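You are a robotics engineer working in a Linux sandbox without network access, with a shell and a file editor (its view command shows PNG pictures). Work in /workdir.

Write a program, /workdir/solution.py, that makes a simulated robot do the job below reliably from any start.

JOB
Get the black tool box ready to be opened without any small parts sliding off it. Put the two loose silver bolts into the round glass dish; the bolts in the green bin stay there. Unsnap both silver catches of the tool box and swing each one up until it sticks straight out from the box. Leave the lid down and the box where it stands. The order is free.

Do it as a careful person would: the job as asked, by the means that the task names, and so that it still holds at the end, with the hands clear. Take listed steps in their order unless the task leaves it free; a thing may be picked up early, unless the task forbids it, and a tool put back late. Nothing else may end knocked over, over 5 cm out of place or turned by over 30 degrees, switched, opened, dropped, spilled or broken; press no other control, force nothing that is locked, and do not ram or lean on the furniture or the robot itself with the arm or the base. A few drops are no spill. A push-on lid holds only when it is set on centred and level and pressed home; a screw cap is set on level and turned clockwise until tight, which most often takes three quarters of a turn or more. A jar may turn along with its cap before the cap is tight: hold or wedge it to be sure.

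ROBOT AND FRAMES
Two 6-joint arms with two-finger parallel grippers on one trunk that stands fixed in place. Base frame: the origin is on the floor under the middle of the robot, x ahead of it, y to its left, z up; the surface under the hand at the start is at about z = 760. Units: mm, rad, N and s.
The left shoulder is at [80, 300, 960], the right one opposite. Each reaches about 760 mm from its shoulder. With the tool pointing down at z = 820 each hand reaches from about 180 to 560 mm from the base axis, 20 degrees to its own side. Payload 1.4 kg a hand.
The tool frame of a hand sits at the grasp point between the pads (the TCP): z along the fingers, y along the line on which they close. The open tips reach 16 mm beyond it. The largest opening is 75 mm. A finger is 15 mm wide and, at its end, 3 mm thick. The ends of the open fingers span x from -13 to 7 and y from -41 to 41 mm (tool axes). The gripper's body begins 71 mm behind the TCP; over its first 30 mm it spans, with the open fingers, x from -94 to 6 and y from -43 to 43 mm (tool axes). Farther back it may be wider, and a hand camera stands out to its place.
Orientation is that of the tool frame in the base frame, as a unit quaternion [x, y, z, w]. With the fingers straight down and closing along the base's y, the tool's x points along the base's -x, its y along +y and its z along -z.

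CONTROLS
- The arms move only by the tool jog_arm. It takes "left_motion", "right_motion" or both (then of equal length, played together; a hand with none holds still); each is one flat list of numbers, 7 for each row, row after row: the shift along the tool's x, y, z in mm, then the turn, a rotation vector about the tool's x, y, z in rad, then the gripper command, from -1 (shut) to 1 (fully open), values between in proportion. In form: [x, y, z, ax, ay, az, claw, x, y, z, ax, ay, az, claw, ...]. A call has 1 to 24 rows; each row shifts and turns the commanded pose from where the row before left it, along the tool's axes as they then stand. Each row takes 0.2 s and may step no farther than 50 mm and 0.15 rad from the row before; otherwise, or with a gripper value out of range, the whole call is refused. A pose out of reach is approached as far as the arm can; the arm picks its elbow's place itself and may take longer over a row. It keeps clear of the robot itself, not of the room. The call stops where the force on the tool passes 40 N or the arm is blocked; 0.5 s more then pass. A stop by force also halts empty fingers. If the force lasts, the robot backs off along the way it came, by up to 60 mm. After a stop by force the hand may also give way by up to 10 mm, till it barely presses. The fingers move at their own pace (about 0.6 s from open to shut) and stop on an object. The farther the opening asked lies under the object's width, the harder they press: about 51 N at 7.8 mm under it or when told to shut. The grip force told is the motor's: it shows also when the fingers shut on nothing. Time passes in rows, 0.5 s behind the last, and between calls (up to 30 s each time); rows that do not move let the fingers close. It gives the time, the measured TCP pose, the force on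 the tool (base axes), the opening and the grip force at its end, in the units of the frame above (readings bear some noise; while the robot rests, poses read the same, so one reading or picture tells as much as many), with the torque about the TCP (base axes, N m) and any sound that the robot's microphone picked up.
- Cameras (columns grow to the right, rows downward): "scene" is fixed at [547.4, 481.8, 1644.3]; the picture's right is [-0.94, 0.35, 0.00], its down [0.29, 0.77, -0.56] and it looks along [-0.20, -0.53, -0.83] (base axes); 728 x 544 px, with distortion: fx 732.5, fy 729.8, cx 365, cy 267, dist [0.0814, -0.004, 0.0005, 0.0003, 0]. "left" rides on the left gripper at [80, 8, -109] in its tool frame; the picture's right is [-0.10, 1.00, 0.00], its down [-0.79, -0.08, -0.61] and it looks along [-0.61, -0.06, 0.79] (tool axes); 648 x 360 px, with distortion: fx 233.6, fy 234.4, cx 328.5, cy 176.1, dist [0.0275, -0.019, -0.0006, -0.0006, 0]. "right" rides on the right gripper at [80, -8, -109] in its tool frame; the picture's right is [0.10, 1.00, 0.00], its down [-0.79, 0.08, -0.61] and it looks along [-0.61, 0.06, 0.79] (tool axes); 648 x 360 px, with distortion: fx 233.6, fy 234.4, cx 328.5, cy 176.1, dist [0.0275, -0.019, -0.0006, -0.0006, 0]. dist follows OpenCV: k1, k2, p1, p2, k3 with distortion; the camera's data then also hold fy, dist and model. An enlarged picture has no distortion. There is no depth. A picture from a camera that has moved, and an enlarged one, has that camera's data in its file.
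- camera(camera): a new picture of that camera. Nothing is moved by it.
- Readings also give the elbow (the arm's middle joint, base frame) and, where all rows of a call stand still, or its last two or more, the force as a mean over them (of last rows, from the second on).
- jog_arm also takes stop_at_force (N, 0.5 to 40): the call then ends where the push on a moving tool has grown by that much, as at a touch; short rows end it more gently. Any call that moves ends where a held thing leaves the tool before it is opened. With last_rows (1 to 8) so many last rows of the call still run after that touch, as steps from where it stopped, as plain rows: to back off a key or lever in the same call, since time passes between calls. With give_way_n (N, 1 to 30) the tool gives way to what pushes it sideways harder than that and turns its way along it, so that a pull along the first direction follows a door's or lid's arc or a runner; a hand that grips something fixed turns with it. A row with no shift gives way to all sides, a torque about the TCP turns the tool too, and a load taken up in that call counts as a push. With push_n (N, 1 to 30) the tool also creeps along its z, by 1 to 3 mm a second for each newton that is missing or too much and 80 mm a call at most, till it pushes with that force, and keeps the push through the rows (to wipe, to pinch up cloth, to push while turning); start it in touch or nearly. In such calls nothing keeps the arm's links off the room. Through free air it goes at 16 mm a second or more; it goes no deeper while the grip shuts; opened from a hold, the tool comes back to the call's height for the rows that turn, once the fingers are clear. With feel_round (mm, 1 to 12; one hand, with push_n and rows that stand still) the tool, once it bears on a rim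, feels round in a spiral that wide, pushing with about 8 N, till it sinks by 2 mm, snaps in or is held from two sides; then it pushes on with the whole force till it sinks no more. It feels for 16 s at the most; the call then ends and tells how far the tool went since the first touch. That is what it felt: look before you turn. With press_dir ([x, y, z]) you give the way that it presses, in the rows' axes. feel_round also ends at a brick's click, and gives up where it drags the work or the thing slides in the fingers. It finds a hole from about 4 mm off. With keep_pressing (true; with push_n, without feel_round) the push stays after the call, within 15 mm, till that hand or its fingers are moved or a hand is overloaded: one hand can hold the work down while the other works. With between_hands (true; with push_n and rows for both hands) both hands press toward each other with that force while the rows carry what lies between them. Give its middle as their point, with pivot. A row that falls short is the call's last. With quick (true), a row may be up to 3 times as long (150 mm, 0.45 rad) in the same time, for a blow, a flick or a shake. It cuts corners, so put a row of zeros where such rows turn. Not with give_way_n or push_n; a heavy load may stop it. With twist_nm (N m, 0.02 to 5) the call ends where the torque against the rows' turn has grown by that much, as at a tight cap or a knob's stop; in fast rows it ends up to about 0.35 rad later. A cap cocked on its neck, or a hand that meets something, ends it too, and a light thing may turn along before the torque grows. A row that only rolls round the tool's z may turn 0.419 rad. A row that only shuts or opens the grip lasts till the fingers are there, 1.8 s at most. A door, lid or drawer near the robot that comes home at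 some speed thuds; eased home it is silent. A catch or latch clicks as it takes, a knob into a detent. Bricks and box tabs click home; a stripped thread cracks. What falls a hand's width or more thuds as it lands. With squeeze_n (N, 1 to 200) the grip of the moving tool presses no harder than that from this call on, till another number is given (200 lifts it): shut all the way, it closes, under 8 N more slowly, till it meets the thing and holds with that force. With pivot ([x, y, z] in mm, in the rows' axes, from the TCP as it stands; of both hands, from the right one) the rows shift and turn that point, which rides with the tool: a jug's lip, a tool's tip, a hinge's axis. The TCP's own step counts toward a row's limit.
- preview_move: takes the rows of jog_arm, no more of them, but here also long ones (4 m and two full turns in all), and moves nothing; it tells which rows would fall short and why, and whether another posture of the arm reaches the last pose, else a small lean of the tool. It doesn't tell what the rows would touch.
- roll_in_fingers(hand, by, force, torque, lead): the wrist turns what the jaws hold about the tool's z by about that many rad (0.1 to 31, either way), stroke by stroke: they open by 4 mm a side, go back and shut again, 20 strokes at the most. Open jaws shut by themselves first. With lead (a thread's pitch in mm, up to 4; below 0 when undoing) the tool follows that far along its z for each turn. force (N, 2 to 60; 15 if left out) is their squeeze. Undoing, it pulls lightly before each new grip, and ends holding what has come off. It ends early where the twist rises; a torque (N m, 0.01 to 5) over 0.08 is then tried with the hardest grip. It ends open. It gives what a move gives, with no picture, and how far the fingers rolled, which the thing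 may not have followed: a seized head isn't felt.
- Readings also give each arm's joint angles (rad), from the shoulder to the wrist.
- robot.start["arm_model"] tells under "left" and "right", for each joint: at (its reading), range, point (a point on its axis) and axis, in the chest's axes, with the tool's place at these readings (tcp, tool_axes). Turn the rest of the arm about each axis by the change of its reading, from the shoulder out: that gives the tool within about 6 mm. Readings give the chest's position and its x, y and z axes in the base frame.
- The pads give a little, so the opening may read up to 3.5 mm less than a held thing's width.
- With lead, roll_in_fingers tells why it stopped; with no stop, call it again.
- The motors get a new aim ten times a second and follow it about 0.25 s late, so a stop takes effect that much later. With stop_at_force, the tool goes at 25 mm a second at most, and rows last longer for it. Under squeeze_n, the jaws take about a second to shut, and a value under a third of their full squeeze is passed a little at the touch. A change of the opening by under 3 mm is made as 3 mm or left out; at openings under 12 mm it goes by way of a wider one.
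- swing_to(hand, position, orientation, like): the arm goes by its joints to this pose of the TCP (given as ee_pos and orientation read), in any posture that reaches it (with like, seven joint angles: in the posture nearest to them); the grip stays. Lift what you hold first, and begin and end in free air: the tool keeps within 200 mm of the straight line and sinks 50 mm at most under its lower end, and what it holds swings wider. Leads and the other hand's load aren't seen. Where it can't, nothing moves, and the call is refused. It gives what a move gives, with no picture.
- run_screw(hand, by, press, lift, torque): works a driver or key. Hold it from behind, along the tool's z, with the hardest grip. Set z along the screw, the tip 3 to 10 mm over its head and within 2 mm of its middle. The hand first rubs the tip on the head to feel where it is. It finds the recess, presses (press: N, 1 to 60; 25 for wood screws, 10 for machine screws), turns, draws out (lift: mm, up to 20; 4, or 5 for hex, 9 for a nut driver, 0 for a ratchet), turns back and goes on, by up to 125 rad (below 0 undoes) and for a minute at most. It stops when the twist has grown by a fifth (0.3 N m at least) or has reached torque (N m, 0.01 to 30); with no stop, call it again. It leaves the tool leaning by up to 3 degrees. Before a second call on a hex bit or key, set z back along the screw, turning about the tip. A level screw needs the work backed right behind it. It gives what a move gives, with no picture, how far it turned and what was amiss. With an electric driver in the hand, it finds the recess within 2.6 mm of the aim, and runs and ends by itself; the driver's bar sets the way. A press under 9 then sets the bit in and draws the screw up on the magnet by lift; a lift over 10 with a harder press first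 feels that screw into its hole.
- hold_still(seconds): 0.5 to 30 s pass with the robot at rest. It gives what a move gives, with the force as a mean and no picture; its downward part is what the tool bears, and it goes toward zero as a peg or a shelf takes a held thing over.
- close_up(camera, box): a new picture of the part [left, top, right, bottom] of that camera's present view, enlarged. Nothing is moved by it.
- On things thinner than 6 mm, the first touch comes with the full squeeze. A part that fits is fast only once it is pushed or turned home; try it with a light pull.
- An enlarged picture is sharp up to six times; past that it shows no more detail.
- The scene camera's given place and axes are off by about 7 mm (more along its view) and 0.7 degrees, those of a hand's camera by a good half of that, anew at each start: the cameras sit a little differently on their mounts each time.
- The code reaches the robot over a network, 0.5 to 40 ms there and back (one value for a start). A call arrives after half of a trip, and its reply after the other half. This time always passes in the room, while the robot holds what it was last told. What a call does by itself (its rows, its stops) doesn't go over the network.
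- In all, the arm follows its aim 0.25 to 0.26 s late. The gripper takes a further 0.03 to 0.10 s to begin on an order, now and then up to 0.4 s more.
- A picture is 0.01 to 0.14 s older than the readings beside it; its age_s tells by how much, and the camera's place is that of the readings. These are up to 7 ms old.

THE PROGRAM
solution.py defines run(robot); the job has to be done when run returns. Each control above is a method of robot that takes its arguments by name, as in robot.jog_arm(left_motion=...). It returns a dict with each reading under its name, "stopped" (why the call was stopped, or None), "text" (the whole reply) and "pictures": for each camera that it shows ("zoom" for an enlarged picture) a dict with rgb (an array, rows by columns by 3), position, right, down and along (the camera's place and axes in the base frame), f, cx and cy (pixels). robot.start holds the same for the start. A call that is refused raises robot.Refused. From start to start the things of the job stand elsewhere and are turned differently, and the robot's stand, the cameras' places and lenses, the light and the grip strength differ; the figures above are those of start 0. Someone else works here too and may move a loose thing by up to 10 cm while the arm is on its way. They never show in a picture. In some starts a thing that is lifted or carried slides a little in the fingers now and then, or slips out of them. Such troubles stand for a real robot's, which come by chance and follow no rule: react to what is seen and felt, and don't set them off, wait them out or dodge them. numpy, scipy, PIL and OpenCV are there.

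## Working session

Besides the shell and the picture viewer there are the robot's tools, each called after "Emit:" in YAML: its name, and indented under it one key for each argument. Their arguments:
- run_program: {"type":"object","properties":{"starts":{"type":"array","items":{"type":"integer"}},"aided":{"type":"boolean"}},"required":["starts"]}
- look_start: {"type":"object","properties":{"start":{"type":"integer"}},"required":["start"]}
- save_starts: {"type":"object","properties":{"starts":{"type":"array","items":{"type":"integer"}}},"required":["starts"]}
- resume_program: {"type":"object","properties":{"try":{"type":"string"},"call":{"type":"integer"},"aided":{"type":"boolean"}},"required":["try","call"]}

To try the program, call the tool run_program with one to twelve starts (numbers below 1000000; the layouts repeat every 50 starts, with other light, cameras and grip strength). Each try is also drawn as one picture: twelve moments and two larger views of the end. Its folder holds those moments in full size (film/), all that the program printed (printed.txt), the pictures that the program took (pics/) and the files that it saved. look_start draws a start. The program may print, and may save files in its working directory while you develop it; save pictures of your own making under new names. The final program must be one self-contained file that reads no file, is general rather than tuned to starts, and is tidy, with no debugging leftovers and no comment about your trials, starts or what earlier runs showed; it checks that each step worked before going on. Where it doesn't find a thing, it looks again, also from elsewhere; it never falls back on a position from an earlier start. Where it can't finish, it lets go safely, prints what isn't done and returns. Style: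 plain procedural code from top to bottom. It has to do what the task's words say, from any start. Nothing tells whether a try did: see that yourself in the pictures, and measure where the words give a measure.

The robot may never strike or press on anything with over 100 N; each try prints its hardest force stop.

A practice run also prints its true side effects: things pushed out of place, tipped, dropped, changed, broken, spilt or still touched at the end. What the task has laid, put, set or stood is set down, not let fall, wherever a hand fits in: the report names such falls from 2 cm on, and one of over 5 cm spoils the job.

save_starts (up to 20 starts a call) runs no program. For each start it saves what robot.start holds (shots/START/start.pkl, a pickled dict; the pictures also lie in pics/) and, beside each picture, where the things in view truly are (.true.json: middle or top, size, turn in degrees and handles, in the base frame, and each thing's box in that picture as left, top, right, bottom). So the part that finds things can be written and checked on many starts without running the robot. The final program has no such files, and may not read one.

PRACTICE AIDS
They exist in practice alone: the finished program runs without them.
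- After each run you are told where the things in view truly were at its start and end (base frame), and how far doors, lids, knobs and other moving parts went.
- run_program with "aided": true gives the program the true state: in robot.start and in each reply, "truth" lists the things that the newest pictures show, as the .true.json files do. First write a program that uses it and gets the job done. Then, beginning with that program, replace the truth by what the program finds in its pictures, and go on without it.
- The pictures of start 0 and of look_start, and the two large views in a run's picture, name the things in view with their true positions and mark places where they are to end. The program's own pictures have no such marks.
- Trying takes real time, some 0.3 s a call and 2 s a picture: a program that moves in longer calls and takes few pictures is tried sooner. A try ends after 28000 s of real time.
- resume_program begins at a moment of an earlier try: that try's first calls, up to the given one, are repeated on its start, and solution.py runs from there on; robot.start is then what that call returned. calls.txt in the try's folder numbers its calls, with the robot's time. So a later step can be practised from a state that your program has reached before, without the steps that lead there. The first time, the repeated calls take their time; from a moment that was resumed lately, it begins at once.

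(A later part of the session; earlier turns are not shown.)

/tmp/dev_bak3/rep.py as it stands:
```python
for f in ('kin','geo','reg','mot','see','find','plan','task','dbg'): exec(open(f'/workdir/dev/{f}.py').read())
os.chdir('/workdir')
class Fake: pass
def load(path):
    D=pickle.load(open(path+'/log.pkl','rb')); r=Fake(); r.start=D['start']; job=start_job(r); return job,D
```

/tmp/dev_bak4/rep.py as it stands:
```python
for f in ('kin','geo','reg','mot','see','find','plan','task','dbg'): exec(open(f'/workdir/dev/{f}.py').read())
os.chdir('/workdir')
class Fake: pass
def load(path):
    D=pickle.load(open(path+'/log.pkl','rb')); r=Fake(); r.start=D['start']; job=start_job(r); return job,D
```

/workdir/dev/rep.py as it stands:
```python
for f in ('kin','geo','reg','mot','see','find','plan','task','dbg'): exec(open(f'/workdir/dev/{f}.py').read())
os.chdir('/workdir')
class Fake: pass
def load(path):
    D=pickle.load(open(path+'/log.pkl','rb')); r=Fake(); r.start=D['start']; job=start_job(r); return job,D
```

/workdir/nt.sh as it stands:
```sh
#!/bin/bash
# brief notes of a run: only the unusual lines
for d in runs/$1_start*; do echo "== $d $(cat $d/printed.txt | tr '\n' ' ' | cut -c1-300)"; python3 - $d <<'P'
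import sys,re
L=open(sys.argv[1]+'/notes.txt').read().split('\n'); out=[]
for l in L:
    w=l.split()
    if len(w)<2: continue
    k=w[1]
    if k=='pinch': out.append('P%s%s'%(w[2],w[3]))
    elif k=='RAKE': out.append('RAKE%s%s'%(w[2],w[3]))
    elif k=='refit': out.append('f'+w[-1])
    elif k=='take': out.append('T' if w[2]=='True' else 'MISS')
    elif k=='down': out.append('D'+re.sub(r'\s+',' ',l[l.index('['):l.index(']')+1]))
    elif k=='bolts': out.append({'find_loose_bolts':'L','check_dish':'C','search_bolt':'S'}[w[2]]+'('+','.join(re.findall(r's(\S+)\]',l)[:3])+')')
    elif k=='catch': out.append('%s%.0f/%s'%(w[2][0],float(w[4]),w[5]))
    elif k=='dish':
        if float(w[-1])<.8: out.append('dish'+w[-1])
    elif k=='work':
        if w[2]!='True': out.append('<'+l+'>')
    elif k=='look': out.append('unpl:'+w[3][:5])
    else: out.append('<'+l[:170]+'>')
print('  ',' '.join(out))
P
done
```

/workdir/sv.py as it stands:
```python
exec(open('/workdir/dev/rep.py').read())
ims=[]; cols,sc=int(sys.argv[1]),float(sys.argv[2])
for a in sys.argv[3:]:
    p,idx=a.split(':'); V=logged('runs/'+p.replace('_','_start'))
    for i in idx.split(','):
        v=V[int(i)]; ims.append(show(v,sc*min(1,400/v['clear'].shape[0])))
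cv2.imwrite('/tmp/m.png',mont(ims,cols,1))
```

Emit:
run_program:
  starts: [1004,1028,1029,1030,1031,1033,1035,1036,1038,1039]

```text
start 1004: the program ran to its end; ended at 238 s after 189 calls; force stops 0; side effects: none; picture: runs/031_start1004/film.png
truly, at the start (base frame, mm): bolt middle [637.0, -166.0, 945.0], turned 42.0 degrees; glass dish middle [494.0, -378.0, 772.0], turned 143.0 degrees; bolt middle [601.0, -80.0, 945.0], turned -85.0 degrees; right tool box catch middle [469.0, -112.0, 870.0], turned to -0.0 degrees (shut 0.0, open 100.0); left tool box catch middle [469.0, 112.0, 870.0], turned to -0.0 degrees (shut 0.0, open 100.0); debug probe middle [678.0, -354.0, 764.0], turned -90.0 degrees; tool box lid middle [579.0, 0.0, 925.0], turned to -0.0 degrees (shut 0.0, open 105.0); cream debug wire middle [736.0, -269.0, 782.0]; blue debug wire middle [739.0, -270.0, 780.0]; tool box middle [575.0, 0.0, 820.0], turned -90.0 degrees; purple debug wire middle [742.0, -272.0, 778.0]; orange jumper wire middle [759.0, -199.0, 849.0]; long white jumper wire middle [777.0, -168.0, 864.0]; pink jumper wire middle [779.0, -173.0, 859.0]; small logic chip middle [804.0, -208.0, 886.0], turned -90.0 degrees; cross screwdriver middle [676.0, 584.0, 775.0], turned -89.0 degrees
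truly, at the end (base frame, mm): bolt middle [508.0, -375.0, 773.0], turned -51.0 degrees; glass dish middle [494.0, -378.0, 772.0], turned 143.0 degrees; bolt middle [492.0, -387.0, 773.0], turned 142.0 degrees; right tool box catch middle [449.0, -112.0, 906.0], turned to 89.8 degrees (shut 0.0, open 100.0); left tool box catch middle [449.0, 112.0, 906.0], turned to 91.1 degrees (shut 0.0, open 100.0); tool box lid middle [579.0, 0.0, 925.0], turned to -0.0 degrees (shut 0.0, open 105.0); lamp shade middle [714.0, 282.0, 1209.0], turned to 0.0 degrees (shut 0.0, open 40.0)
truly, parts that move: right tool box catch turns from 0 (shut) to 100 (open) degrees: -0 at the start, -0 to 90.1 on the way, 89.8 at the end; left tool box catch turns from 0 (shut) to 100 (open) degrees: -0 at the start, -0 to 91.1 on the way, 91.1 at the end; tool box lid turns from 0 (shut) to 105 (open) degrees: -0 at the start, -0 to -0 on the way, -0 at the end; lamp shade turns from 0 (shut) to 40 (open) degrees: 0 at the start, 0 to 0 on the way, 0 at the end; tweezer leg turns from 0 (shut) to 4 (open) degrees: 0 at the start, 0 to 0 on the way, 0 at the end

start 1028: the program ran to its end; ended at 328 s after 253 calls; force stops 0; side effects: bin of bolts bolt1 was dropped, not set down; picture: runs/031_start1028/film.png
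truly, at the start (base frame, mm): bolt middle [718.0, -55.0, 945.0], turned 80.0 degrees; glass dish middle [589.0, -382.0, 772.0], turned -159.0 degrees; bolt middle [582.0, -109.0, 945.0], turned 47.0 degrees; right tool box catch middle [519.0, -62.0, 870.0], turned to -0.0 degrees (shut 0.0, open 100.0); left tool box catch middle [519.0, 162.0, 870.0], turned to -0.0 degrees (shut 0.0, open 100.0); tool box lid middle [629.0, 50.0, 925.0], turned to -0.0 degrees (shut 0.0, open 105.0); tool box middle [625.0, 50.0, 820.0], turned -90.0 degrees; debug probe middle [728.0, -304.0, 764.0], turned -90.0 degrees; cream debug wire middle [786.0, -219.0, 782.0]; green debug wire middle [790.0, -222.0, 785.0]; blue debug wire middle [789.0, -220.0, 780.0]; purple debug wire middle [792.0, -222.0, 778.0]; orange jumper wire middle [809.0, -149.0, 849.0]
truly, at the end (base frame, mm): glass dish middle [589.0, -382.0, 772.0], turned -159.0 degrees; bolt middle [599.0, -375.0, 773.0], turned -28.0 degrees; right tool box catch middle [498.0, -63.0, 905.0], turned to 89.1 degrees (shut 0.0, open 100.0); left tool box catch middle [497.0, 161.0, 906.0], turned to 91.3 degrees (shut 0.0, open 100.0); tool box lid middle [628.0, 50.0, 925.0], turned to -0.0 degrees (shut 0.0, open 105.0)
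truly, parts that move: right tool box catch turns from 0 (shut) to 100 (open) degrees: -0 at the start, -0 to 89.4 on the way, 89.1 at the end; left tool box catch turns from 0 (shut) to 100 (open) degrees: -0 at the start, -0 to 91.3 on the way, 91.3 at the end; tool box lid turns from 0 (shut) to 105 (open) degrees: -0 at the start, -0 to -0 on the way, -0 at the end; lamp shade turns from 0 (shut) to 40 (open) degrees: 0 at the start, 0 to 0 on the way, 0 at the end; tweezer leg turns from 0 (shut) to 4 (open) degrees: 0 at the start, 0 to 0 on the way, 0 at the end
Not done: the dish holds 1 of the two bolts

start 1029: the program ran to its end; ended at 448 s after 316 calls; force stops 0; side effects: none; picture: runs/031_start1029/film.png
truly, at the start (base frame, mm): bolt middle [692.0, -33.0, 945.0], turned 100.0 degrees; glass dish middle [576.0, -279.0, 772.0], turned -17.0 degrees; bolt middle [578.0, -23.0, 945.0], turned -134.0 degrees; right tool box catch middle [519.0, -62.0, 870.0], turned to -0.0 degrees (shut 0.0, open 100.0); left tool box catch middle [519.0, 162.0, 870.0], turned to -0.0 degrees (shut 0.0, open 100.0); tool box lid middle [629.0, 50.0, 925.0], turned to -0.0 degrees (shut 0.0, open 105.0); tool box middle [625.0, 50.0, 820.0], turned -90.0 degrees; debug probe middle [728.0, -304.0, 764.0], turned -90.0 degrees; cream debug wire middle [786.0, -219.0, 782.0]; green debug wire middle [790.0, -222.0, 785.0]; blue debug wire middle [789.0, -220.0, 780.0]; purple debug wire middle [792.0, -222.0, 778.0]; orange jumper wire middle [809.0, -149.0, 849.0]
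truly, at the end (base frame, mm): bolt middle [587.0, -281.0, 773.0], turned 39.0 degrees; glass dish middle [576.0, -278.0, 772.0], turned -17.0 degrees; bolt middle [573.0, -266.0, 773.0], turned -145.0 degrees; right tool box catch middle [506.0, -60.0, 904.0], turned to 87.4 degrees (shut 0.0, open 100.0); left tool box catch middle [503.0, 164.0, 905.0], turned to 89.4 degrees (shut 0.0, open 100.0); tool box lid middle [634.0, 54.0, 925.0], turned to -0.0 degrees (shut 0.0, open 105.0)
truly, parts that move: right tool box catch turns from 0 (shut) to 100 (open) degrees: -0 at the start, -0 to 88.2 on the way, 87.4 at the end; left tool box catch turns from 0 (shut) to 100 (open) degrees: -0 at the start, -0 to 89.4 on the way, 89.4 at the end; tool box lid turns from 0 (shut) to 105 (open) degrees: -0 at the start, -0 to -0 on the way, -0 at the end; lamp shade turns from 0 (shut) to 40 (open) degrees: 0 at the start, 0 to 0 on the way, 0 at the end; tweezer leg turns from 0 (shut) to 4 (open) degrees: 0 at the start, 0 to 0 on the way, 0 at the end

start 1030: the program ran to its end; ended at 201 s after 156 calls; force stops 0; side effects: none; picture: runs/031_start1030/film.png
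truly, at the start (base frame, mm): bolt middle [654.0, -104.0, 945.0], turned -133.0 degrees; glass dish middle [632.0, -346.0, 772.0], turned 49.0 degrees; bolt middle [574.0, -98.0, 945.0], turned 62.0 degrees; right tool box catch middle [519.0, -112.0, 870.0], turned to -0.0 degrees (shut 0.0, open 100.0); left tool box catch middle [519.0, 112.0, 870.0], turned to -0.0 degrees (shut 0.0, open 100.0); debug probe middle [728.0, -354.0, 764.0], turned -90.0 degrees; tool box lid middle [629.0, 0.0, 925.0], turned to -0.0 degrees (shut 0.0, open 105.0); tool box middle [625.0, 0.0, 820.0], turned -90.0 degrees; cream debug wire middle [786.0, -269.0, 782.0]; green debug wire middle [790.0, -272.0, 785.0]; blue debug wire middle [789.0, -270.0, 780.0]; purple debug wire middle [792.0, -272.0, 778.0]; orange jumper wire middle [809.0, -199.0, 849.0]
truly, at the end (base frame, mm): bolt middle [640.0, -360.0, 773.0], turned -156.0 degrees; glass dish middle [632.0, -346.0, 772.0], turned 49.0 degrees; bolt middle [635.0, -338.0, 773.0], turned 19.0 degrees; right tool box catch middle [499.0, -112.0, 906.0], turned to 90.1 degrees (shut 0.0, open 100.0); left tool box catch middle [499.0, 112.0, 907.0], turned to 92.4 degrees (shut 0.0, open 100.0)
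truly, parts that move: right tool box catch turns from 0 (shut) to 100 (open) degrees: -0 at the start, -0 to 90.4 on the way, 90.1 at the end; left tool box catch turns from 0 (shut) to 100 (open) degrees: -0 at the start, -0 to 92.4 on the way, 92.4 at the end; tool box lid turns from 0 (shut) to 105 (open) degrees: -0 at the start, -0 to -0 on the way, -0 at the end; lamp shade turns from 0 (shut) to 40 (open) degrees: 0 at the start, 0 to 0 on the way, 0 at the end; tweezer leg turns from 0 (shut) to 4 (open) degrees: 0 at the start, 0 to 0 on the way, 0 at the end

start 1031: the program ran to its end; ended at 193 s after 148 calls; force stops 0; side effects: none; picture: runs/031_start1031/film.png
truly, at the start (base frame, mm): bolt middle [553.0, -132.0, 945.0], turned -153.0 degrees; glass dish middle [605.0, -382.0, 772.0], turned -52.0 degrees; bolt middle [565.0, 16.0, 945.0], turned -90.0 degrees; right tool box catch middle [519.0, -62.0, 870.0], turned to -0.0 degrees (shut 0.0, open 100.0); left tool box catch middle [519.0, 162.0, 870.0], turned to -0.0 degrees (shut 0.0, open 100.0); tool box lid middle [629.0, 50.0, 925.0], turned to -0.0 degrees (shut 0.0, open 105.0); tool box middle [625.0, 50.0, 820.0], turned -90.0 degrees; debug probe middle [728.0, -304.0, 764.0], turned -90.0 degrees; cream debug wire middle [786.0, -219.0, 782.0]; green debug wire middle [790.0, -222.0, 785.0]; blue debug wire middle [789.0, -220.0, 780.0]; purple debug wire middle [792.0, -222.0, 778.0]; orange jumper wire middle [809.0, -149.0, 849.0]
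truly, at the end (base frame, mm): bolt middle [610.0, -375.0, 773.0], turned 153.0 degrees; glass dish middle [605.0, -382.0, 772.0], turned -53.0 degrees; bolt middle [602.0, -394.0, 773.0], turned 149.0 degrees; right tool box catch middle [498.0, -62.0, 905.0], turned to 88.2 degrees (shut 0.0, open 100.0); left tool box catch middle [498.0, 162.0, 906.0], turned to 89.7 degrees (shut 0.0, open 100.0); tool box lid middle [628.0, 50.0, 925.0], turned to -0.0 degrees (shut 0.0, open 105.0)
truly, parts that move: right tool box catch turns from 0 (shut) to 100 (open) degrees: -0 at the start, -0 to 88.5 on the way, 88.2 at the end; left tool box catch turns from 0 (shut) to 100 (open) degrees: -0 at the start, -0 to 89.7 on the way, 89.7 at the end; tool box lid turns from 0 (shut) to 105 (open) degrees: -0 at the start, -0 to -0 on the way, -0 at the end; lamp shade turns from 0 (shut) to 40 (open) degrees: 0 at the start, 0 to 0 on the way, 0 at the end; tweezer leg turns from 0 (shut) to 4 (open) degrees: 0 at the start, 0 to 0 on the way, 0 at the end

start 1033: the program ran to its end; ended at 198 s after 144 calls; force stops 0; side effects: none; picture: runs/031_start1033/film.png
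truly, at the start (base frame, mm): bolt middle [596.0, -139.0, 945.0], turned 76.0 degrees; glass dish middle [580.0, -392.0, 772.0], turned -47.0 degrees; bolt middle [507.0, -15.0, 945.0], turned -46.0 degrees; right tool box catch middle [469.0, -112.0, 870.0], turned to -0.0 degrees (shut 0.0, open 100.0); left tool box catch middle [469.0, 112.0, 870.0], turned to -0.0 degrees (shut 0.0, open 100.0); debug probe middle [678.0, -354.0, 764.0], turned -90.0 degrees; tool box lid middle [579.0, 0.0, 925.0], turned to -0.0 degrees (shut 0.0, open 105.0); cream debug wire middle [736.0, -269.0, 782.0]; green debug wire middle [740.0, -272.0, 785.0]; blue debug wire middle [739.0, -270.0, 780.0]; tool box middle [575.0, 0.0, 820.0], turned -90.0 degrees; purple debug wire middle [742.0, -272.0, 778.0]; orange jumper wire middle [759.0, -199.0, 849.0]; long white jumper wire middle [777.0, -168.0, 864.0]; pink jumper wire middle [779.0, -173.0, 859.0]; small logic chip middle [804.0, -208.0, 886.0], turned -90.0 degrees
truly, at the end (base frame, mm): bolt middle [592.0, -389.0, 773.0], turned -57.0 degrees; glass dish middle [580.0, -392.0, 772.0], turned -47.0 degrees; bolt middle [576.0, -404.0, 773.0], turned -53.0 degrees; right tool box catch middle [449.0, -112.0, 906.0], turned to 89.8 degrees (shut 0.0, open 100.0); left tool box catch middle [449.0, 112.0, 906.0], turned to 90.6 degrees (shut 0.0, open 100.0); tool box lid middle [579.0, 0.0, 925.0], turned to -0.0 degrees (shut 0.0, open 105.0)
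truly, parts that move: right tool box catch turns from 0 (shut) to 100 (open) degrees: -0 at the start, -0 to 90.1 on the way, 89.8 at the end; left tool box catch turns from 0 (shut) to 100 (open) degrees: -0 at the start, -0 to 90.6 on the way, 90.6 at the end; tool box lid turns from 0 (shut) to 105 (open) degrees: -0 at the start, -0 to -0 on the way, -0 at the end; lamp shade turns from 0 (shut) to 40 (open) degrees: 0 at the start, 0 to 0 on the way, 0 at the end

start 1035: the program ran to its end; ended at 197 s after 149 calls; force stops 0; side effects: none; picture: runs/031_start1035/film.png
truly, at the start (base frame, mm): bolt middle [576.0, 13.0, 945.0], turned 158.0 degrees; glass dish middle [494.0, -246.0, 772.0], turned 23.0 degrees; bolt middle [513.0, 44.0, 945.0], turned 98.0 degrees; right tool box catch middle [469.0, -12.0, 870.0], turned to -0.0 degrees (shut 0.0, open 100.0); left tool box catch middle [469.0, 212.0, 870.0], turned to -0.0 degrees (shut 0.0, open 100.0); debug probe middle [678.0, -254.0, 764.0], turned -90.0 degrees; tool box lid middle [579.0, 100.0, 925.0], turned to -0.0 degrees (shut 0.0, open 105.0); tool box middle [575.0, 100.0, 820.0], turned -90.0 degrees; cream debug wire middle [736.0, -169.0, 782.0]; green debug wire middle [740.0, -172.0, 785.0]; blue debug wire middle [739.0, -170.0, 780.0]; purple debug wire middle [742.0, -172.0, 778.0]; red power plug middle [780.0, -345.0, 764.0], turned -90.0 degrees; flux brush middle [669.0, -560.0, 766.0], turned -90.0 degrees; orange jumper wire middle [759.0, -99.0, 849.0]; pink jumper wire middle [779.0, -73.0, 859.0]
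truly, at the end (base frame, mm): bolt middle [484.0, -254.0, 771.0], turned 148.0 degrees; glass dish middle [494.0, -246.0, 772.0], turned 23.0 degrees; bolt middle [503.0, -242.0, 773.0], turned -38.0 degrees; right tool box catch middle [448.0, -12.0, 905.0], turned to 87.7 degrees (shut 0.0, open 100.0); left tool box catch middle [449.0, 212.0, 906.0], turned to 89.5 degrees (shut 0.0, open 100.0); tool box lid middle [579.0, 100.0, 925.0], turned to -0.0 degrees (shut 0.0, open 105.0); tool box middle [575.0, 100.0, 820.0], turned -90.0 degrees
truly, parts that move: right tool box catch turns from 0 (shut) to 100 (open) degrees: -0 at the start, -0 to 88 on the way, 87.7 at the end; left tool box catch turns from 0 (shut) to 100 (open) degrees: -0 at the start, -0 to 89.5 on the way, 89.5 at the end; tool box lid turns from 0 (shut) to 105 (open) degrees: -0 at the start, -0 to -0 on the way, -0 at the end; lamp shade turns from 0 (shut) to 40 (open) degrees: 0 at the start, 0 to 0 on the way, 0 at the end; tweezer leg turns from 0 (shut) to 4 (open) degrees: 0 at the start, 0 to 0 on the way, 0 at the end

start 1036: the program ran to its end; ended at 203 s after 149 calls; force stops 0; side effects: none; picture: runs/031_start1036/film.png
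truly, at the start (base frame, mm): bolt middle [547.0, 36.0, 945.0], turned 104.0 degrees; glass dish middle [626.0, -255.0, 772.0], turned 158.0 degrees; bolt middle [598.0, -25.0, 945.0], turned -95.0 degrees; right tool box catch middle [519.0, -12.0, 870.0], turned to -0.0 degrees (shut 0.0, open 100.0); left tool box catch middle [519.0, 212.0, 870.0], turned to -0.0 degrees (shut 0.0, open 100.0); tool box lid middle [629.0, 100.0, 925.0], turned to -0.0 degrees (shut 0.0, open 105.0); tool box middle [625.0, 100.0, 820.0], turned -90.0 degrees; debug probe middle [728.0, -254.0, 764.0], turned -90.0 degrees; cream debug wire middle [786.0, -169.0, 782.0]; green debug wire middle [790.0, -172.0, 785.0]; blue debug wire middle [789.0, -170.0, 780.0]; purple debug wire middle [792.0, -172.0, 778.0]; flux brush middle [719.0, -560.0, 766.0], turned -90.0 degrees; USB dock middle [818.0, 185.0, 775.0], turned -90.0 degrees
truly, at the end (base frame, mm): bolt middle [628.0, -242.0, 773.0], turned 34.0 degrees; glass dish middle [626.0, -255.0, 772.0], turned 158.0 degrees; bolt middle [635.0, -264.0, 773.0], turned -140.0 degrees; right tool box catch middle [499.0, -12.0, 905.0], turned to 89.1 degrees (shut 0.0, open 100.0); left tool box catch middle [499.0, 212.0, 906.0], turned to 90.5 degrees (shut 0.0, open 100.0); tool box lid middle [629.0, 100.0, 925.0], turned to -0.0 degrees (shut 0.0, open 105.0)
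truly, parts that move: right tool box catch turns from 0 (shut) to 100 (open) degrees: -0 at the start, -0 to 89.4 on the way, 89.1 at the end; left tool box catch turns from 0 (shut) to 100 (open) degrees: -0 at the start, -0 to 90.5 on the way, 90.5 at the end; tool box lid turns from 0 (shut) to 105 (open) degrees: -0 at the start, -0 to -0 on the way, -0 at the end; lamp shade turns from 0 (shut) to 40 (open) degrees: 0 at the start, 0 to 0 on the way, 0 at the end; tweezer leg turns from 0 (shut) to 4 (open) degrees: 0 at the start, 0 to 0 on the way, 0 at the end

start 1038: the program ran to its end; ended at 200 s after 152 calls; force stops 0; side effects: none; picture: runs/031_start1038/film.png
truly, at the start (base frame, mm): bolt middle [701.0, -117.0, 945.0], turned 141.0 degrees; glass dish middle [561.0, -257.0, 772.0], turned 137.0 degrees; bolt middle [639.0, -37.0, 945.0], turned 75.0 degrees; right tool box catch middle [569.0, -62.0, 870.0], turned to -0.0 degrees (shut 0.0, open 100.0); left tool box catch middle [569.0, 162.0, 870.0], turned to -0.0 degrees (shut 0.0, open 100.0); tool box lid middle [679.0, 50.0, 925.0], turned to -0.0 degrees (shut 0.0, open 105.0); tool box middle [675.0, 50.0, 820.0], turned -90.0 degrees; debug probe middle [778.0, -304.0, 764.0], turned -90.0 degrees
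truly, at the end (base frame, mm): bolt middle [573.0, -263.0, 771.0], turned -127.0 degrees; glass dish middle [561.0, -257.0, 772.0], turned 137.0 degrees; bolt middle [558.0, -252.0, 773.0], turned 48.0 degrees; right tool box catch middle [549.0, -63.0, 906.0], turned to 89.8 degrees (shut 0.0, open 100.0); left tool box catch middle [548.0, 161.0, 906.0], turned to 90.9 degrees (shut 0.0, open 100.0)
truly, parts that move: right tool box catch turns from 0 (shut) to 100 (open) degrees: -0 at the start, -0 to 90.2 on the way, 89.8 at the end; left tool box catch turns from 0 (shut) to 100 (open) degrees: -0 at the start, -0 to 90.9 on the way, 90.9 at the end; tool box lid turns from 0 (shut) to 105 (open) degrees: -0 at the start, -0 to -0 on the way, -0 at the end; lamp shade turns from 0 (shut) to 40 (open) degrees: 0 at the start, 0 to 0 on the way, 0 at the end

start 1039: the program ran to its end; ended at 189 s after 138 calls; force stops 0; side effects: none; picture: runs/031_start1039/film.png
truly, at the start (base frame, mm): bolt middle [650.0, -102.0, 945.0], turned 99.0 degrees; glass dish middle [498.0, -293.0, 772.0], turned 73.0 degrees; bolt middle [507.0, -28.0, 945.0], turned -31.0 degrees; right tool box catch middle [469.0, -62.0, 870.0], turned to -0.0 degrees (shut 0.0, open 100.0); left tool box catch middle [469.0, 162.0, 870.0], turned to -0.0 degrees (shut 0.0, open 100.0); debug probe middle [678.0, -304.0, 764.0], turned -90.0 degrees; cream debug wire middle [736.0, -219.0, 782.0]; green debug wire middle [740.0, -222.0, 785.0]; blue debug wire middle [739.0, -220.0, 780.0]; tool box lid middle [579.0, 50.0, 925.0], turned to -0.0 degrees (shut 0.0, open 105.0); purple debug wire middle [742.0, -222.0, 778.0]; tool box middle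 [575.0, 50.0, 820.0], turned -90.0 degrees; orange jumper wire middle [759.0, -149.0, 849.0]; red power plug middle [780.0, -395.0, 764.0], turned -90.0 degrees; pink jumper wire middle [779.0, -123.0, 859.0]; long white jumper wire middle [777.0, -118.0, 864.0]
truly, at the end (base frame, mm): bolt middle [510.0, -289.0, 771.0], turned -51.0 degrees; glass dish middle [498.0, -293.0, 772.0], turned 73.0 degrees; bolt middle [494.0, -305.0, 773.0], turned -45.0 degrees; right tool box catch middle [449.0, -62.0, 905.0], turned to 89.4 degrees (shut 0.0, open 100.0); left tool box catch middle [449.0, 162.0, 906.0], turned to 91.0 degrees (shut 0.0, open 100.0); tool box lid middle [579.0, 50.0, 925.0], turned to -0.0 degrees (shut 0.0, open 105.0); lamp shade middle [714.0, 332.0, 1209.0], turned to 0.0 degrees (shut 0.0, open 40.0); tool box middle [576.0, 50.0, 820.0], turned -90.0 degrees
truly, parts that move: right tool box catch turns from 0 (shut) to 100 (open) degrees: -0 at the start, -0 to 89.7 on the way, 89.4 at the end; left tool box catch turns from 0 (shut) to 100 (open) degrees: -0 at the start, -0 to 91 on the way, 91 at the end; tool box lid turns from 0 (shut) to 105 (open) degrees: -0 at the start, -0 to -0 on the way, -0 at the end; lamp shade turns from 0 (shut) to 40 (open) degrees: 0 at the start, 0 to 0 on the way, 0 at the end
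```

```bash
cd /workdir; ./nt.sh 031; cat runs/031_start1028/notes.txt
```

```text
== runs/031_start1004 
   L(1.11,0.63,0.48) Prc0.3 f0.78 T D[ 1.4 0.7 -1.2] C(1.01,0.44) L(0.63,0.41,0.41) C(1.01,0.42) C(0.94,0.20) C(1.16) C(1.01) S(1.06,0.50) S(0.91,0.45) S(0.81,0.46) S(0.81,0.77) S() S(0.64) S() S(0.75,0.53) Prc1.1 f0.83 T D[ 5. -0.2 0.9] C(1.02,0.98,0.41) r3/0.98 r32/0.99 r90/0.66 l0/0.99 l32/0.99 l91/0.59
== runs/031_start1028 Not done: the dish holds 1 of the two bolts 
   L(1.13,1.12) Prc0.2 f0.02 < 24.5 hover False> L(1.12,1.09) Prc1.0 f0.72 T dish0.79 D[ 2.2 -0.7 2.1] C(1.09,0.32,0.24) L(1.13) Prc3.6 f0.72 MISS L() C(1.08,0.35,0.26) C(1.01,0.38,0.33) C(1.10,0.32,0.31) C(1.03,0.23,0.23) S(0.54) S() S(0.86,0.85) S(0.73,0.42,0.24) Prc0.0 unpl:hover f0.29 <138.4 hover False> L() C(1.06,0.31,0.22) C(1.01,0.37,0.33) C(1.08,0.32,0.30) C(1.01,0.22) S(0.67) S(0.52) S(0.87,0.85) S(0.68,0.41,0.22) S() S(0.56,0.50,0.36) S(0.51,0.34) S(1.06,0.80,0.37) S(0.58,0.47) S(1.03,0.36) S(0.67,0.33) S(0.48,0.30,0.28) r0/0.99 r31/0.99 r89/0.71 l3/0.97 l33/0.98 l92/0.55
== runs/031_start1029 
   L(1.21,1.16,0.47) Prc0.3 f0.70 < 36.3 STOP take_bolt stopped in row 5 (right hand): the held thing left the tool; the commanded pose is now the measured one [] [-64.3 -85.7 242.2]> MISS L(1.16,1.12,0.43) Prc0.3 f0.11 < 48.6 hover False> L(1.17,0.57) Prc3.9 f0.69 T D[3.2 0.6 3.3] C(1.02,0.33,0.30) L(0.56) C(0.98,0.32,0.30) C(1.03,0.31,0.28) C(1.10,0.25,0.24) C(0.98) S(0.93) S(0.87,0.84,0.82) S(0.46,0.37) S(0.78,0.62) S(0.95,0.67,0.58) Plc28.0 L(0.56) C(1.01,0.32,0.24) C(1.06,0.29,0.24) C(1.11,0.31,0.19) C(0.98) S(0.95) S(0.90,0.84,0.82) S(0.82,0.34) S(0.85,0.81) S(0.96,0.65) Plc31.5 <208.8 STOP hover_over/travel None ['left hand out of reach, approached as far as the arm can'] [-14.2 -31.  286.7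]> <208.8 travel False hover_over> <208.8 hover False> L(0.57) C(1.02,0.32,0.31) C(1.07,0.29,0.24) C(1.10,0.30,0.21) C(0.98,0.17) S(0.93) S(0.88,0.83,0.82) S(0.79,0.39) S(0.83,0.44) S(0.95,0.64) Prc24.6 f0.69 MISS L(0.79) RAKErrc14.0 f0.51 L(1.13,0.46) Prc0.5 f0.80 T D[ 4.1 -0.1 4.4] C(1.03,1.01,0.33) r0/0.98 r34/0.99 r87/0.74 l0/0.99 l27/0.99 l87/0.67
== runs/031_start1030 
   L(1.14,1.13,0.48) Prc0.2 f0.85 T D[ 0.2 -0.5 1.9] C(1.03) L(1.13,0.48,0.48) Prc0.4 f0.75 T dish0.76 D[1.6 0.2 1.8] C(1.06,0.93) r0/0.98 r32/0.99 r92/0.63 l0/0.99 l31/0.99 l94/0.63
== runs/031_start1031 
   L(1.07,0.99,0.39) Prc0.2 f0.74 T D[-0.7 -0. 0.2] C(1.10) L(1.04,0.40) Prc0.5 f0.74 T dish0.79 D[ 2.7 -0.4 -0.3] C(1.07,0.99) r1/0.98 r33/0.98 r87/0.70 l1/0.98 l34/0.98 l87/0.62
== runs/031_start1033 
   L(1.28,1.21) Prc0.3 f0.84 T D[ 2. -0.7 1.8] C(0.97,0.41,0.25) L(1.21,0.46) Prc0.3 f0.86 T D[-0.3 0.3 0.8] C(1.00,0.98,0.26) r1/0.97 r32/0.99 r89/0.66 l1/0.98 l34/0.99 l92/0.63
== runs/031_start1035 
   L(1.14,0.80) Prc0.5 f0.86 T D[ 0.4 0.6 -2.2] C(1.09,0.24) L(0.77) Prc4.1 f0.70 T D[ 0.6 -0.3 -0.2] C(1.07,1.06,0.29) r0/0.99 r33/0.99 r88/0.72 l1/0.96 l34/0.98 l89/0.63
== runs/031_start1036 
   L(1.19,1.15,0.47) Prc0.7 f0.76 T dish0.72 D[ 1.9 2.2 -0.4] C(1.07) L(1.20,0.49,0.48) Prc1.0 f0.88 T D[4.7 1.1 2.3] C(1.05,0.96,0.32) r0/0.99 r32/0.99 r88/0.74 l0/0.98 l32/0.99 l91/0.59
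== runs/031_start1038 
   L(1.16,1.01) Prc1.3 f0.83 T dish0.70 D[ 5.5 -1.2 2.9] C(1.07,0.36) L(1.01) Prc1.7 f0.67 T dish0.73 D[2.3 0.6 2.3] C(1.13,1.00,0.35) r0/0.99 r30/0.99 r90/0.69 l1/0.99 l32/0.99 l92/0.65
== runs/031_start1039 
   L(1.15,1.10) Prc0.2 f0.91 T D[ 2.2 -0.5 -0.3] C(1.06,0.27,0.27) L(1.12) Prc2.1 f0.83 T D[ 3.8 1.4 -0.4] C(1.06,1.02,0.34) r0/0.99 r30/0.99 r88/0.71 l0/0.97 l33/0.99 l90/0.57
 15.0 dish locate_dish #3 [ -31.2 -433.8   -6. ] 1.00
 16.2 bolts find_loose_bolts #4 [-49 -160 y48 c0.15 s1.13] [88 -105 y82 c0.05 s1.12]
 16.2 pinch r c0.2 t33 sl3 sk1 s-0 a-0 op33 J5 -10 J6 -29 gap49/11
 24.5 refit #5 [ 0.  -0.2 -0.1] 0.02
 24.5 hover False
 28.5 bolts find_loose_bolts #6 [88 -105 y82 c0.05 s1.12] [32 -149 y45 c0.12 s1.09]
 28.5 pinch r c1.0 t49 sl14 sk3 s5 a-0 op34 J5 -6 J6 -29 gap30/11
 37.7 refit #7 [ 0.  -0.1 -0. ] 0.72
 48.1 take True 8.4
 53.9 dish lay_in_dish #8 [ -37.8 -437.     0.7] 0.79
 62.2 down [ 2.2 -0.7  2.1] tilt 50 op 8.4
 65.2 dish check_dish #9 [ -40.2 -433.6   -0.8] 1.00
 65.2 bolts check_dish #10 [-31 -426 y333 c0.13 s1.09] [-57 -397 y22 c0.31 s0.32] [-61 -468 y331 c0.36 s0.24]
 70.2 bolts find_loose_bolts #11 [88 -105 y82 c0.05 s1.13]
 70.2 pinch r c3.6 t65 sl30 sk24 s4 a-1 op34 J5 -19 J6 -48 gap16/8
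 77.7 refit #12 [ 0.1 -0.6 -0.9] 0.72
 89.8 take False 34.1
 94.2 bolts find_loose_bolts #13 
 98.8 dish check_dish #14 [ -40.  -432.4   -2.3] 1.00
 98.8 bolts check_dish #15 [-31 -425 y333 c0.12 s1.08] [-55 -395 y21 c0.29 s0.35] [-57 -471 y344 c0.62 s0.26]
103.2 dish check_dish #16 [ -38.5 -436.5   -4.3] 0.95
103.2 bolts check_dish #17 [-29 -428 y333 c0.11 s1.01] [-28 -397 y343 c0.21 s0.38] [0 -473 y58 c0.38 s0.33]
108.6 dish check_dish #18 [ -38.6 -432.    -1.3] 0.97
108.6 bolts check_dish #19 [-30 -425 y334 c0.20 s1.10] [-70 -407 y53 c0.36 s0.32] [-20 -457 y56 c0.24 s0.31]
113.1 dish check_dish #20 [ -35.2 -433.    -1.2] 1.00
113.1 bolts check_dish #21 [-27 -425 y334 c0.21 s1.03] [-42 -475 y149 c0.13 s0.23] [-40 -393 y23 c0.76 s0.23]
118.6 bolts search_bolt #23 [90 -155 y87 c1.20 s0.54]
122.2 bolts search_bolt #25 
126.4 bolts search_bolt #27 [96 -355 y268 c0.99 s0.86] [106 -292 y224 c1.24 s0.85]
131.2 bolts search_bolt #29 [-199 -74 y88 c0.03 s0.73] [-220 -53 y270 c0.03 s0.42] [-214 -118 y301 c0.07 s0.24]
131.2 pinch r c0.0 t0 sl0 sk0 s-2 a0 op34 J5 2 J6 -51 gap43/12
138.4 look unplaced hover_over (np.int64(15), np.int64(28), np.float64(2.516861342279608))
138.4 refit #30 [-1.6 -0.5 -0.2] 0.29
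138.4 hover False
143.8 bolts find_loose_bolts #31 
148.4 dish check_dish #32 [ -38.6 -432.1   -0.4] 1.00
148.4 bolts check_dish #33 [-29 -425 y333 c0.13 s1.06] [-54 -395 y22 c0.35 s0.31] [-64 -463 y322 c0.30 s0.22]
152.9 dish check_dish #34 [ -38.6 -434.4    0. ] 1.00
152.9 bolts check_dish #35 [-29 -426 y332 c0.12 s1.01] [-26 -396 y343 c0.23 s0.37] [-1 -470 y59 c0.30 s0.33]
158.5 dish check_dish #36 [ -37.8 -430.7   -0.9] 0.99
158.5 bolts check_dish #37 [-29 -424 y334 c0.20 s1.08] [-69 -405 y52 c0.36 s0.32] [-19 -456 y57 c0.24 s0.30]
163.2 dish check_dish #38 [ -34.5 -432.7    0.2] 1.00
163.2 bolts check_dish #39 [-26 -425 y333 c0.18 s1.01] [-43 -472 y327 c0.47 s0.22]
168.2 bolts search_bolt #41 [92 -192 y89 c1.90 s0.67]
171.7 bolts search_bolt #43 [74 91 y76 c0.11 s0.52]
176.4 bolts search_bolt #45 [108 -292 y223 c1.27 s0.87] [97 -354 y269 c1.00 s0.85]
181.6 bolts search_bolt #47 [-199 -67 y88 c0.02 s0.68] [-221 -53 y271 c0.03 s0.41] [-227 -102 y131 c0.03 s0.22]
187.2 bolts search_bolt #49 
190.9 bolts search_bolt #51 [-204 34 y89 c0.02 s0.56] [-214 -24 y88 c0.41 s0.50] [-224 58 y262 c0.04 s0.36]
196.0 bolts search_bolt #53 [-10 -337 y8 c0.92 s0.51] [-199 -180 y285 c0.06 s0.34]
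200.3 bolts search_bolt #55 [-26 -425 y334 c0.12 s1.06] [98 -338 y93 c1.14 s0.80] [-61 -397 y15 c0.35 s0.37]
207.3 bolts search_bolt #57 [-212 201 y74 c0.04 s0.58] [-238 212 y79 c0.28 s0.47]
214.6 bolts search_bolt #59 [-27 -425 y332 c0.15 s1.03] [-38 -392 y8 c0.22 s0.36]
218.7 bolts search_bolt #61 [81 -617 y88 c0.30 s0.67] [120 -620 y193 c0.09 s0.33]
222.0 bolts search_bolt #63 [-26 -662 y357 c0.16 s0.48] [-42 -623 y356 c0.13 s0.30] [-180 -618 y357 c0.42 s0.28]
229.7 catch right #64 0.5 0.99
244.7 work True [29.8, 29.8, 53.9, 53.9]
247.3 catch right #66 30.9 0.99
265.6 work True [29.8, 29.8, 53.6, 53.6]
268.4 catch right #68 88.7 0.71
284.6 catch left #72 3.4 0.97
301.1 work True [29.8, 29.8, 53.9, 53.9]
303.7 catch left #74 32.9 0.98
322.3 work True [29.8, 29.8, 53.6, 53.6]
325.1 catch left #76 91.9 0.55
```

View /workdir/runs/031_start1028/film.png

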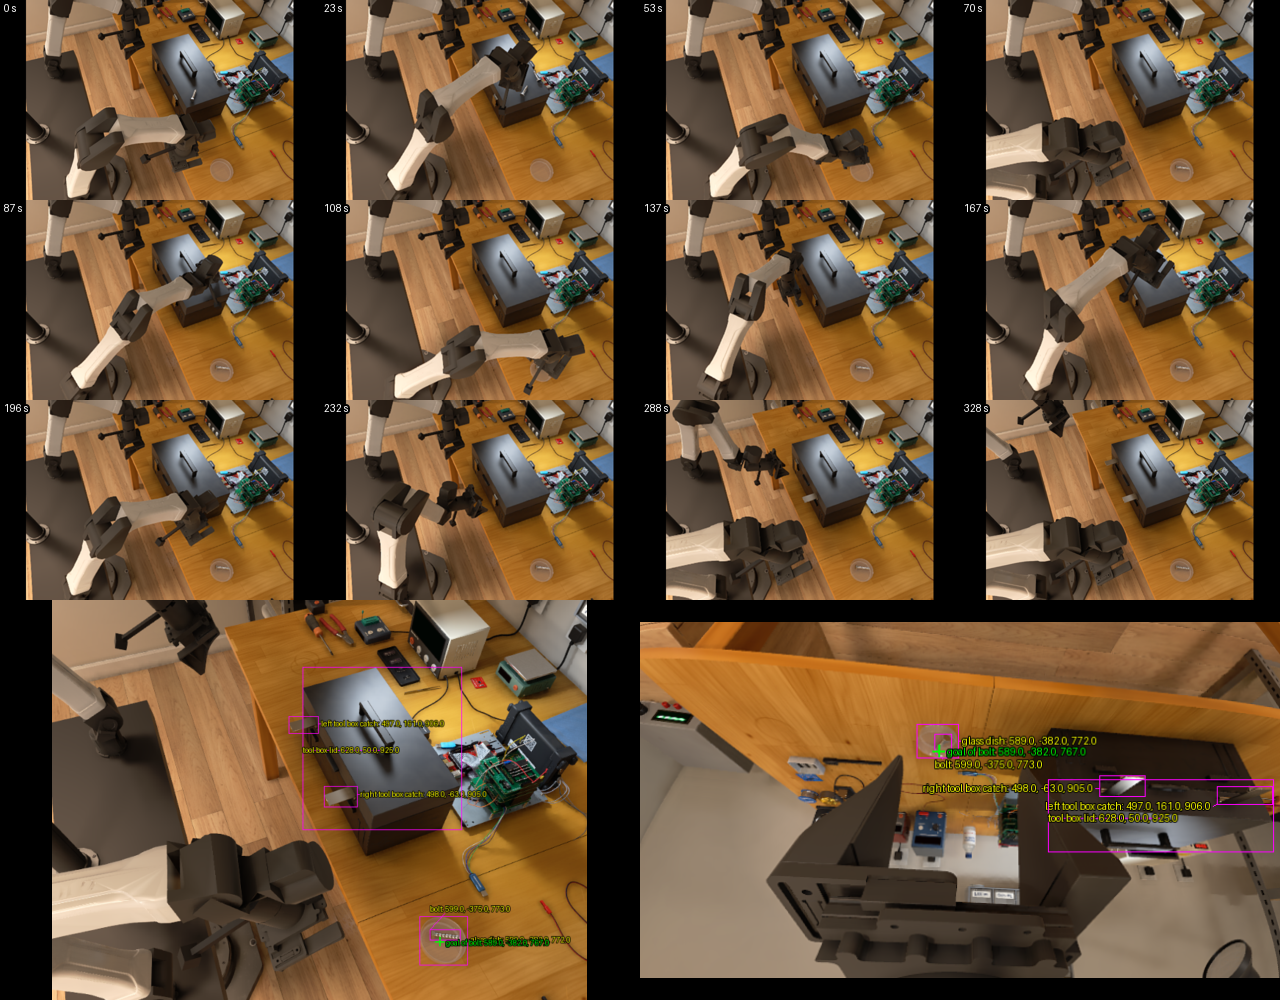

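```bash
cd /workdir; cat /tmp/t50.py; cat > /tmp/t60.py <<'E'
import pickle,sys,numpy as np
np.set_printoptions(precision=1,suppress=True,linewidth=200)
D=pickle.load(open(sys.argv[1]+'/log.pkl','rb'))
t0,t1=float(sys.argv[2]),float(sys.argv[3])
for m in D['mov']:
    if t0<=m['t']<=t1: print('%.1f'%m['t'],m['tag'],len(m['path']),m['pose'][0],'z',m['pose'][1][:,2].round(2)*100,'y',m['pose'][1][:,1].round(2)*100,'op',m['op'],'f',m['f'],'lag',np.degrees(m['path'][-1]-m['q']))
E
python3 /tmp/t60.py runs/031_start1028 70 95; python3 sv.py 2 1.4 031_1028:11,12,13; grep -n "" runs/031_start1028/calls.txt | sed -n 50,75p | cut -c1-200
```

```text
import sys; sys.path.insert(0,'/workdir')
from solution import *
import solution as S
D=pickle.load(open(sys.argv[1]+'/log.pkl','rb'))
for m in D['mov']:
    if 'rake' in m['tag'] and m['t']<float(sys.argv[2]):
        print('%.1f'%m['t'],m['tag'],m['ok'],np.round(m['pose'][0],1),'z',np.round(m['pose'][1][:,2],2),'y',np.round(m['pose'][1][:,1],2),'f',m['f'],'lag',np.round(np.degrees(m['q']-m['path'][-1]),1),m['op'])
70.2 find_loose_bolts/go_home/travel 1 [-340.6 -384.9  272.7] z [ 45.  -1. -89.] y [  1. 100.  -1.] op 74.7 f [3.4, 0.4, 1.5] lag [ 0.  -0.3  0.6  0.4 -0.3 -0.2]
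76.7 hover_over/travel 14 [  60.6 -116.6  267.2] z [ 68.  61. -42.] y [-73.  47. -50.] op 34.7 f [2.2, 1.3, 2.7] lag [ 0.3  0.4  0.9 -0.8  0.  -0. ]
79.9 take_bolt/close_in 5 [  79.3 -111.2  225.7] z [ 68.  60. -42.] y [-73.  47. -50.] op 34.7 f [6.4, 2.1, 2.0] lag [ 0.2 -0.2  2.8 -2.3 -0.3 -0.1]
80.6 take_bolt/close_in/trim 1 [  77.5 -108.4  213.4] z [ 67.  61. -43.] y [-74.  46. -49.] op 34.7 f [-7.0, -2.1, -0.5] lag [ 0.2  0.4 -0.7 -0.2 -0.2  0. ]
81.4 take_bolt/close_in/trim 1 [  79.9 -107.7  219.1] z [ 67.  61. -42.] y [-73.  46. -50.] op 34.7 f [-0.1, 0.1, 0.2] lag [ 0.2 -0.2  1.  -1.  -0.2  0.2]
82.1 take_bolt/close_in/trim 1 [  79.4 -108.8  215.2] z [ 67.  61. -42.] y [-74.  46. -49.] op 34.7 f [-11.9, -3.6, -1.3] lag [ 0.3 -0.   0.3 -0.3 -0.1  0. ]
83.8 take_bolt 6 [  79.6 -107.3  196.8] z [ 67.  62. -41.] y [-73.  46. -50.] op 34.7 f [1.2, 0.1, 2.5] lag [ 0.2  0.4  0.8 -0.6 -0.1  0. ]
85.7 take_bolt 6 [  80.6 -106.9  192.3] z [ 67.  62. -41.] y [-73.  46. -50.] op 13.6 f [2.4, 0.9, 1.3] lag [ 0.2  0.3  1.  -0.3 -0.1  0. ]
86.5 take_bolt 1 [  79.6 -105.8  191.6] z [ 67.  62. -41.] y [-73.  46. -50.] op 13.6 f [5.7, 1.1, 2.3] lag [ 0.1  0.4  0.9 -0.5 -0.1  0. ]
87.4 take_bolt 1 [  82.2 -105.2  194.4] z [ 68.  62. -39.] y [-72.  46. -51.] op 0.0 f [2.7, 0.8, 1.8] lag [ 0.1  0.4  0.7  0.8 -0.1  0.2]
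88.3 take_bolt 1 [  85.1 -108.4  194.8] z [ 69.  61. -39.] y [-71.  47. -52.] op 33.8 f [-1.3, -1.3, 0.4] lag [ 0.3  0.4  0.3  1.9 -0.5  0.3]
89.8 take_bolt 5 [  76.2 -109.2  225.4] z [ 66.  61. -44.] y [-75.  46. -48.] op 34.1 f [9.5, 3.0, -0.3] lag [ 0.2 -2.1  2.4 -1.6 -0.4  0.1]
93.4 go_home/travel 15 [-339.4 -383.4  271.9] z [ 45.   0. -90.] y [ -0. 100.  -0.] op 75.0 f [0.9, 1.5, -0.7] lag [ 0.1 -0.6  0.7  0.4  0.3  0.5]
94.2 find_loose_bolts/go_home/travel 1 [-339.9 -383.5  271.7] z [ 44.   0. -90.] y [ -0. 100.  -0.] op 75.0 f [1.6, 0.3, 0.9] lag [ 0.1 -0.6  0.7  0.3  0.2  0.5]
50:50 76.7 s jog_arm
51:51 77.7 s hold_still
52:52 77.7 s camera
53:53 79.9 s jog_arm
54:54 80.6 s jog_arm
55:55 81.4 s jog_arm
56:56 82.1 s jog_arm
57:57 83.8 s jog_arm
58:58 85.7 s jog_arm
59:59 86.5 s jog_arm
60:60 87.4 s jog_arm
61:61 88.3 s jog_arm
62:62 89.8 s jog_arm
63:63 93.4 s jog_arm
64:64 94.2 s jog_arm
65:65 94.2 s close_up
66:66 97.8 s jog_arm
67:67 98.8 s hold_still
68:68 98.8 s camera
69:69 99.2 s close_up
70:70 102.2 s jog_arm
71:71 103.2 s hold_still
72:72 103.2 s camera
73:73 103.7 s close_up
74:74 107.6 s jog_arm
75:75 108.6 s hold_still
```

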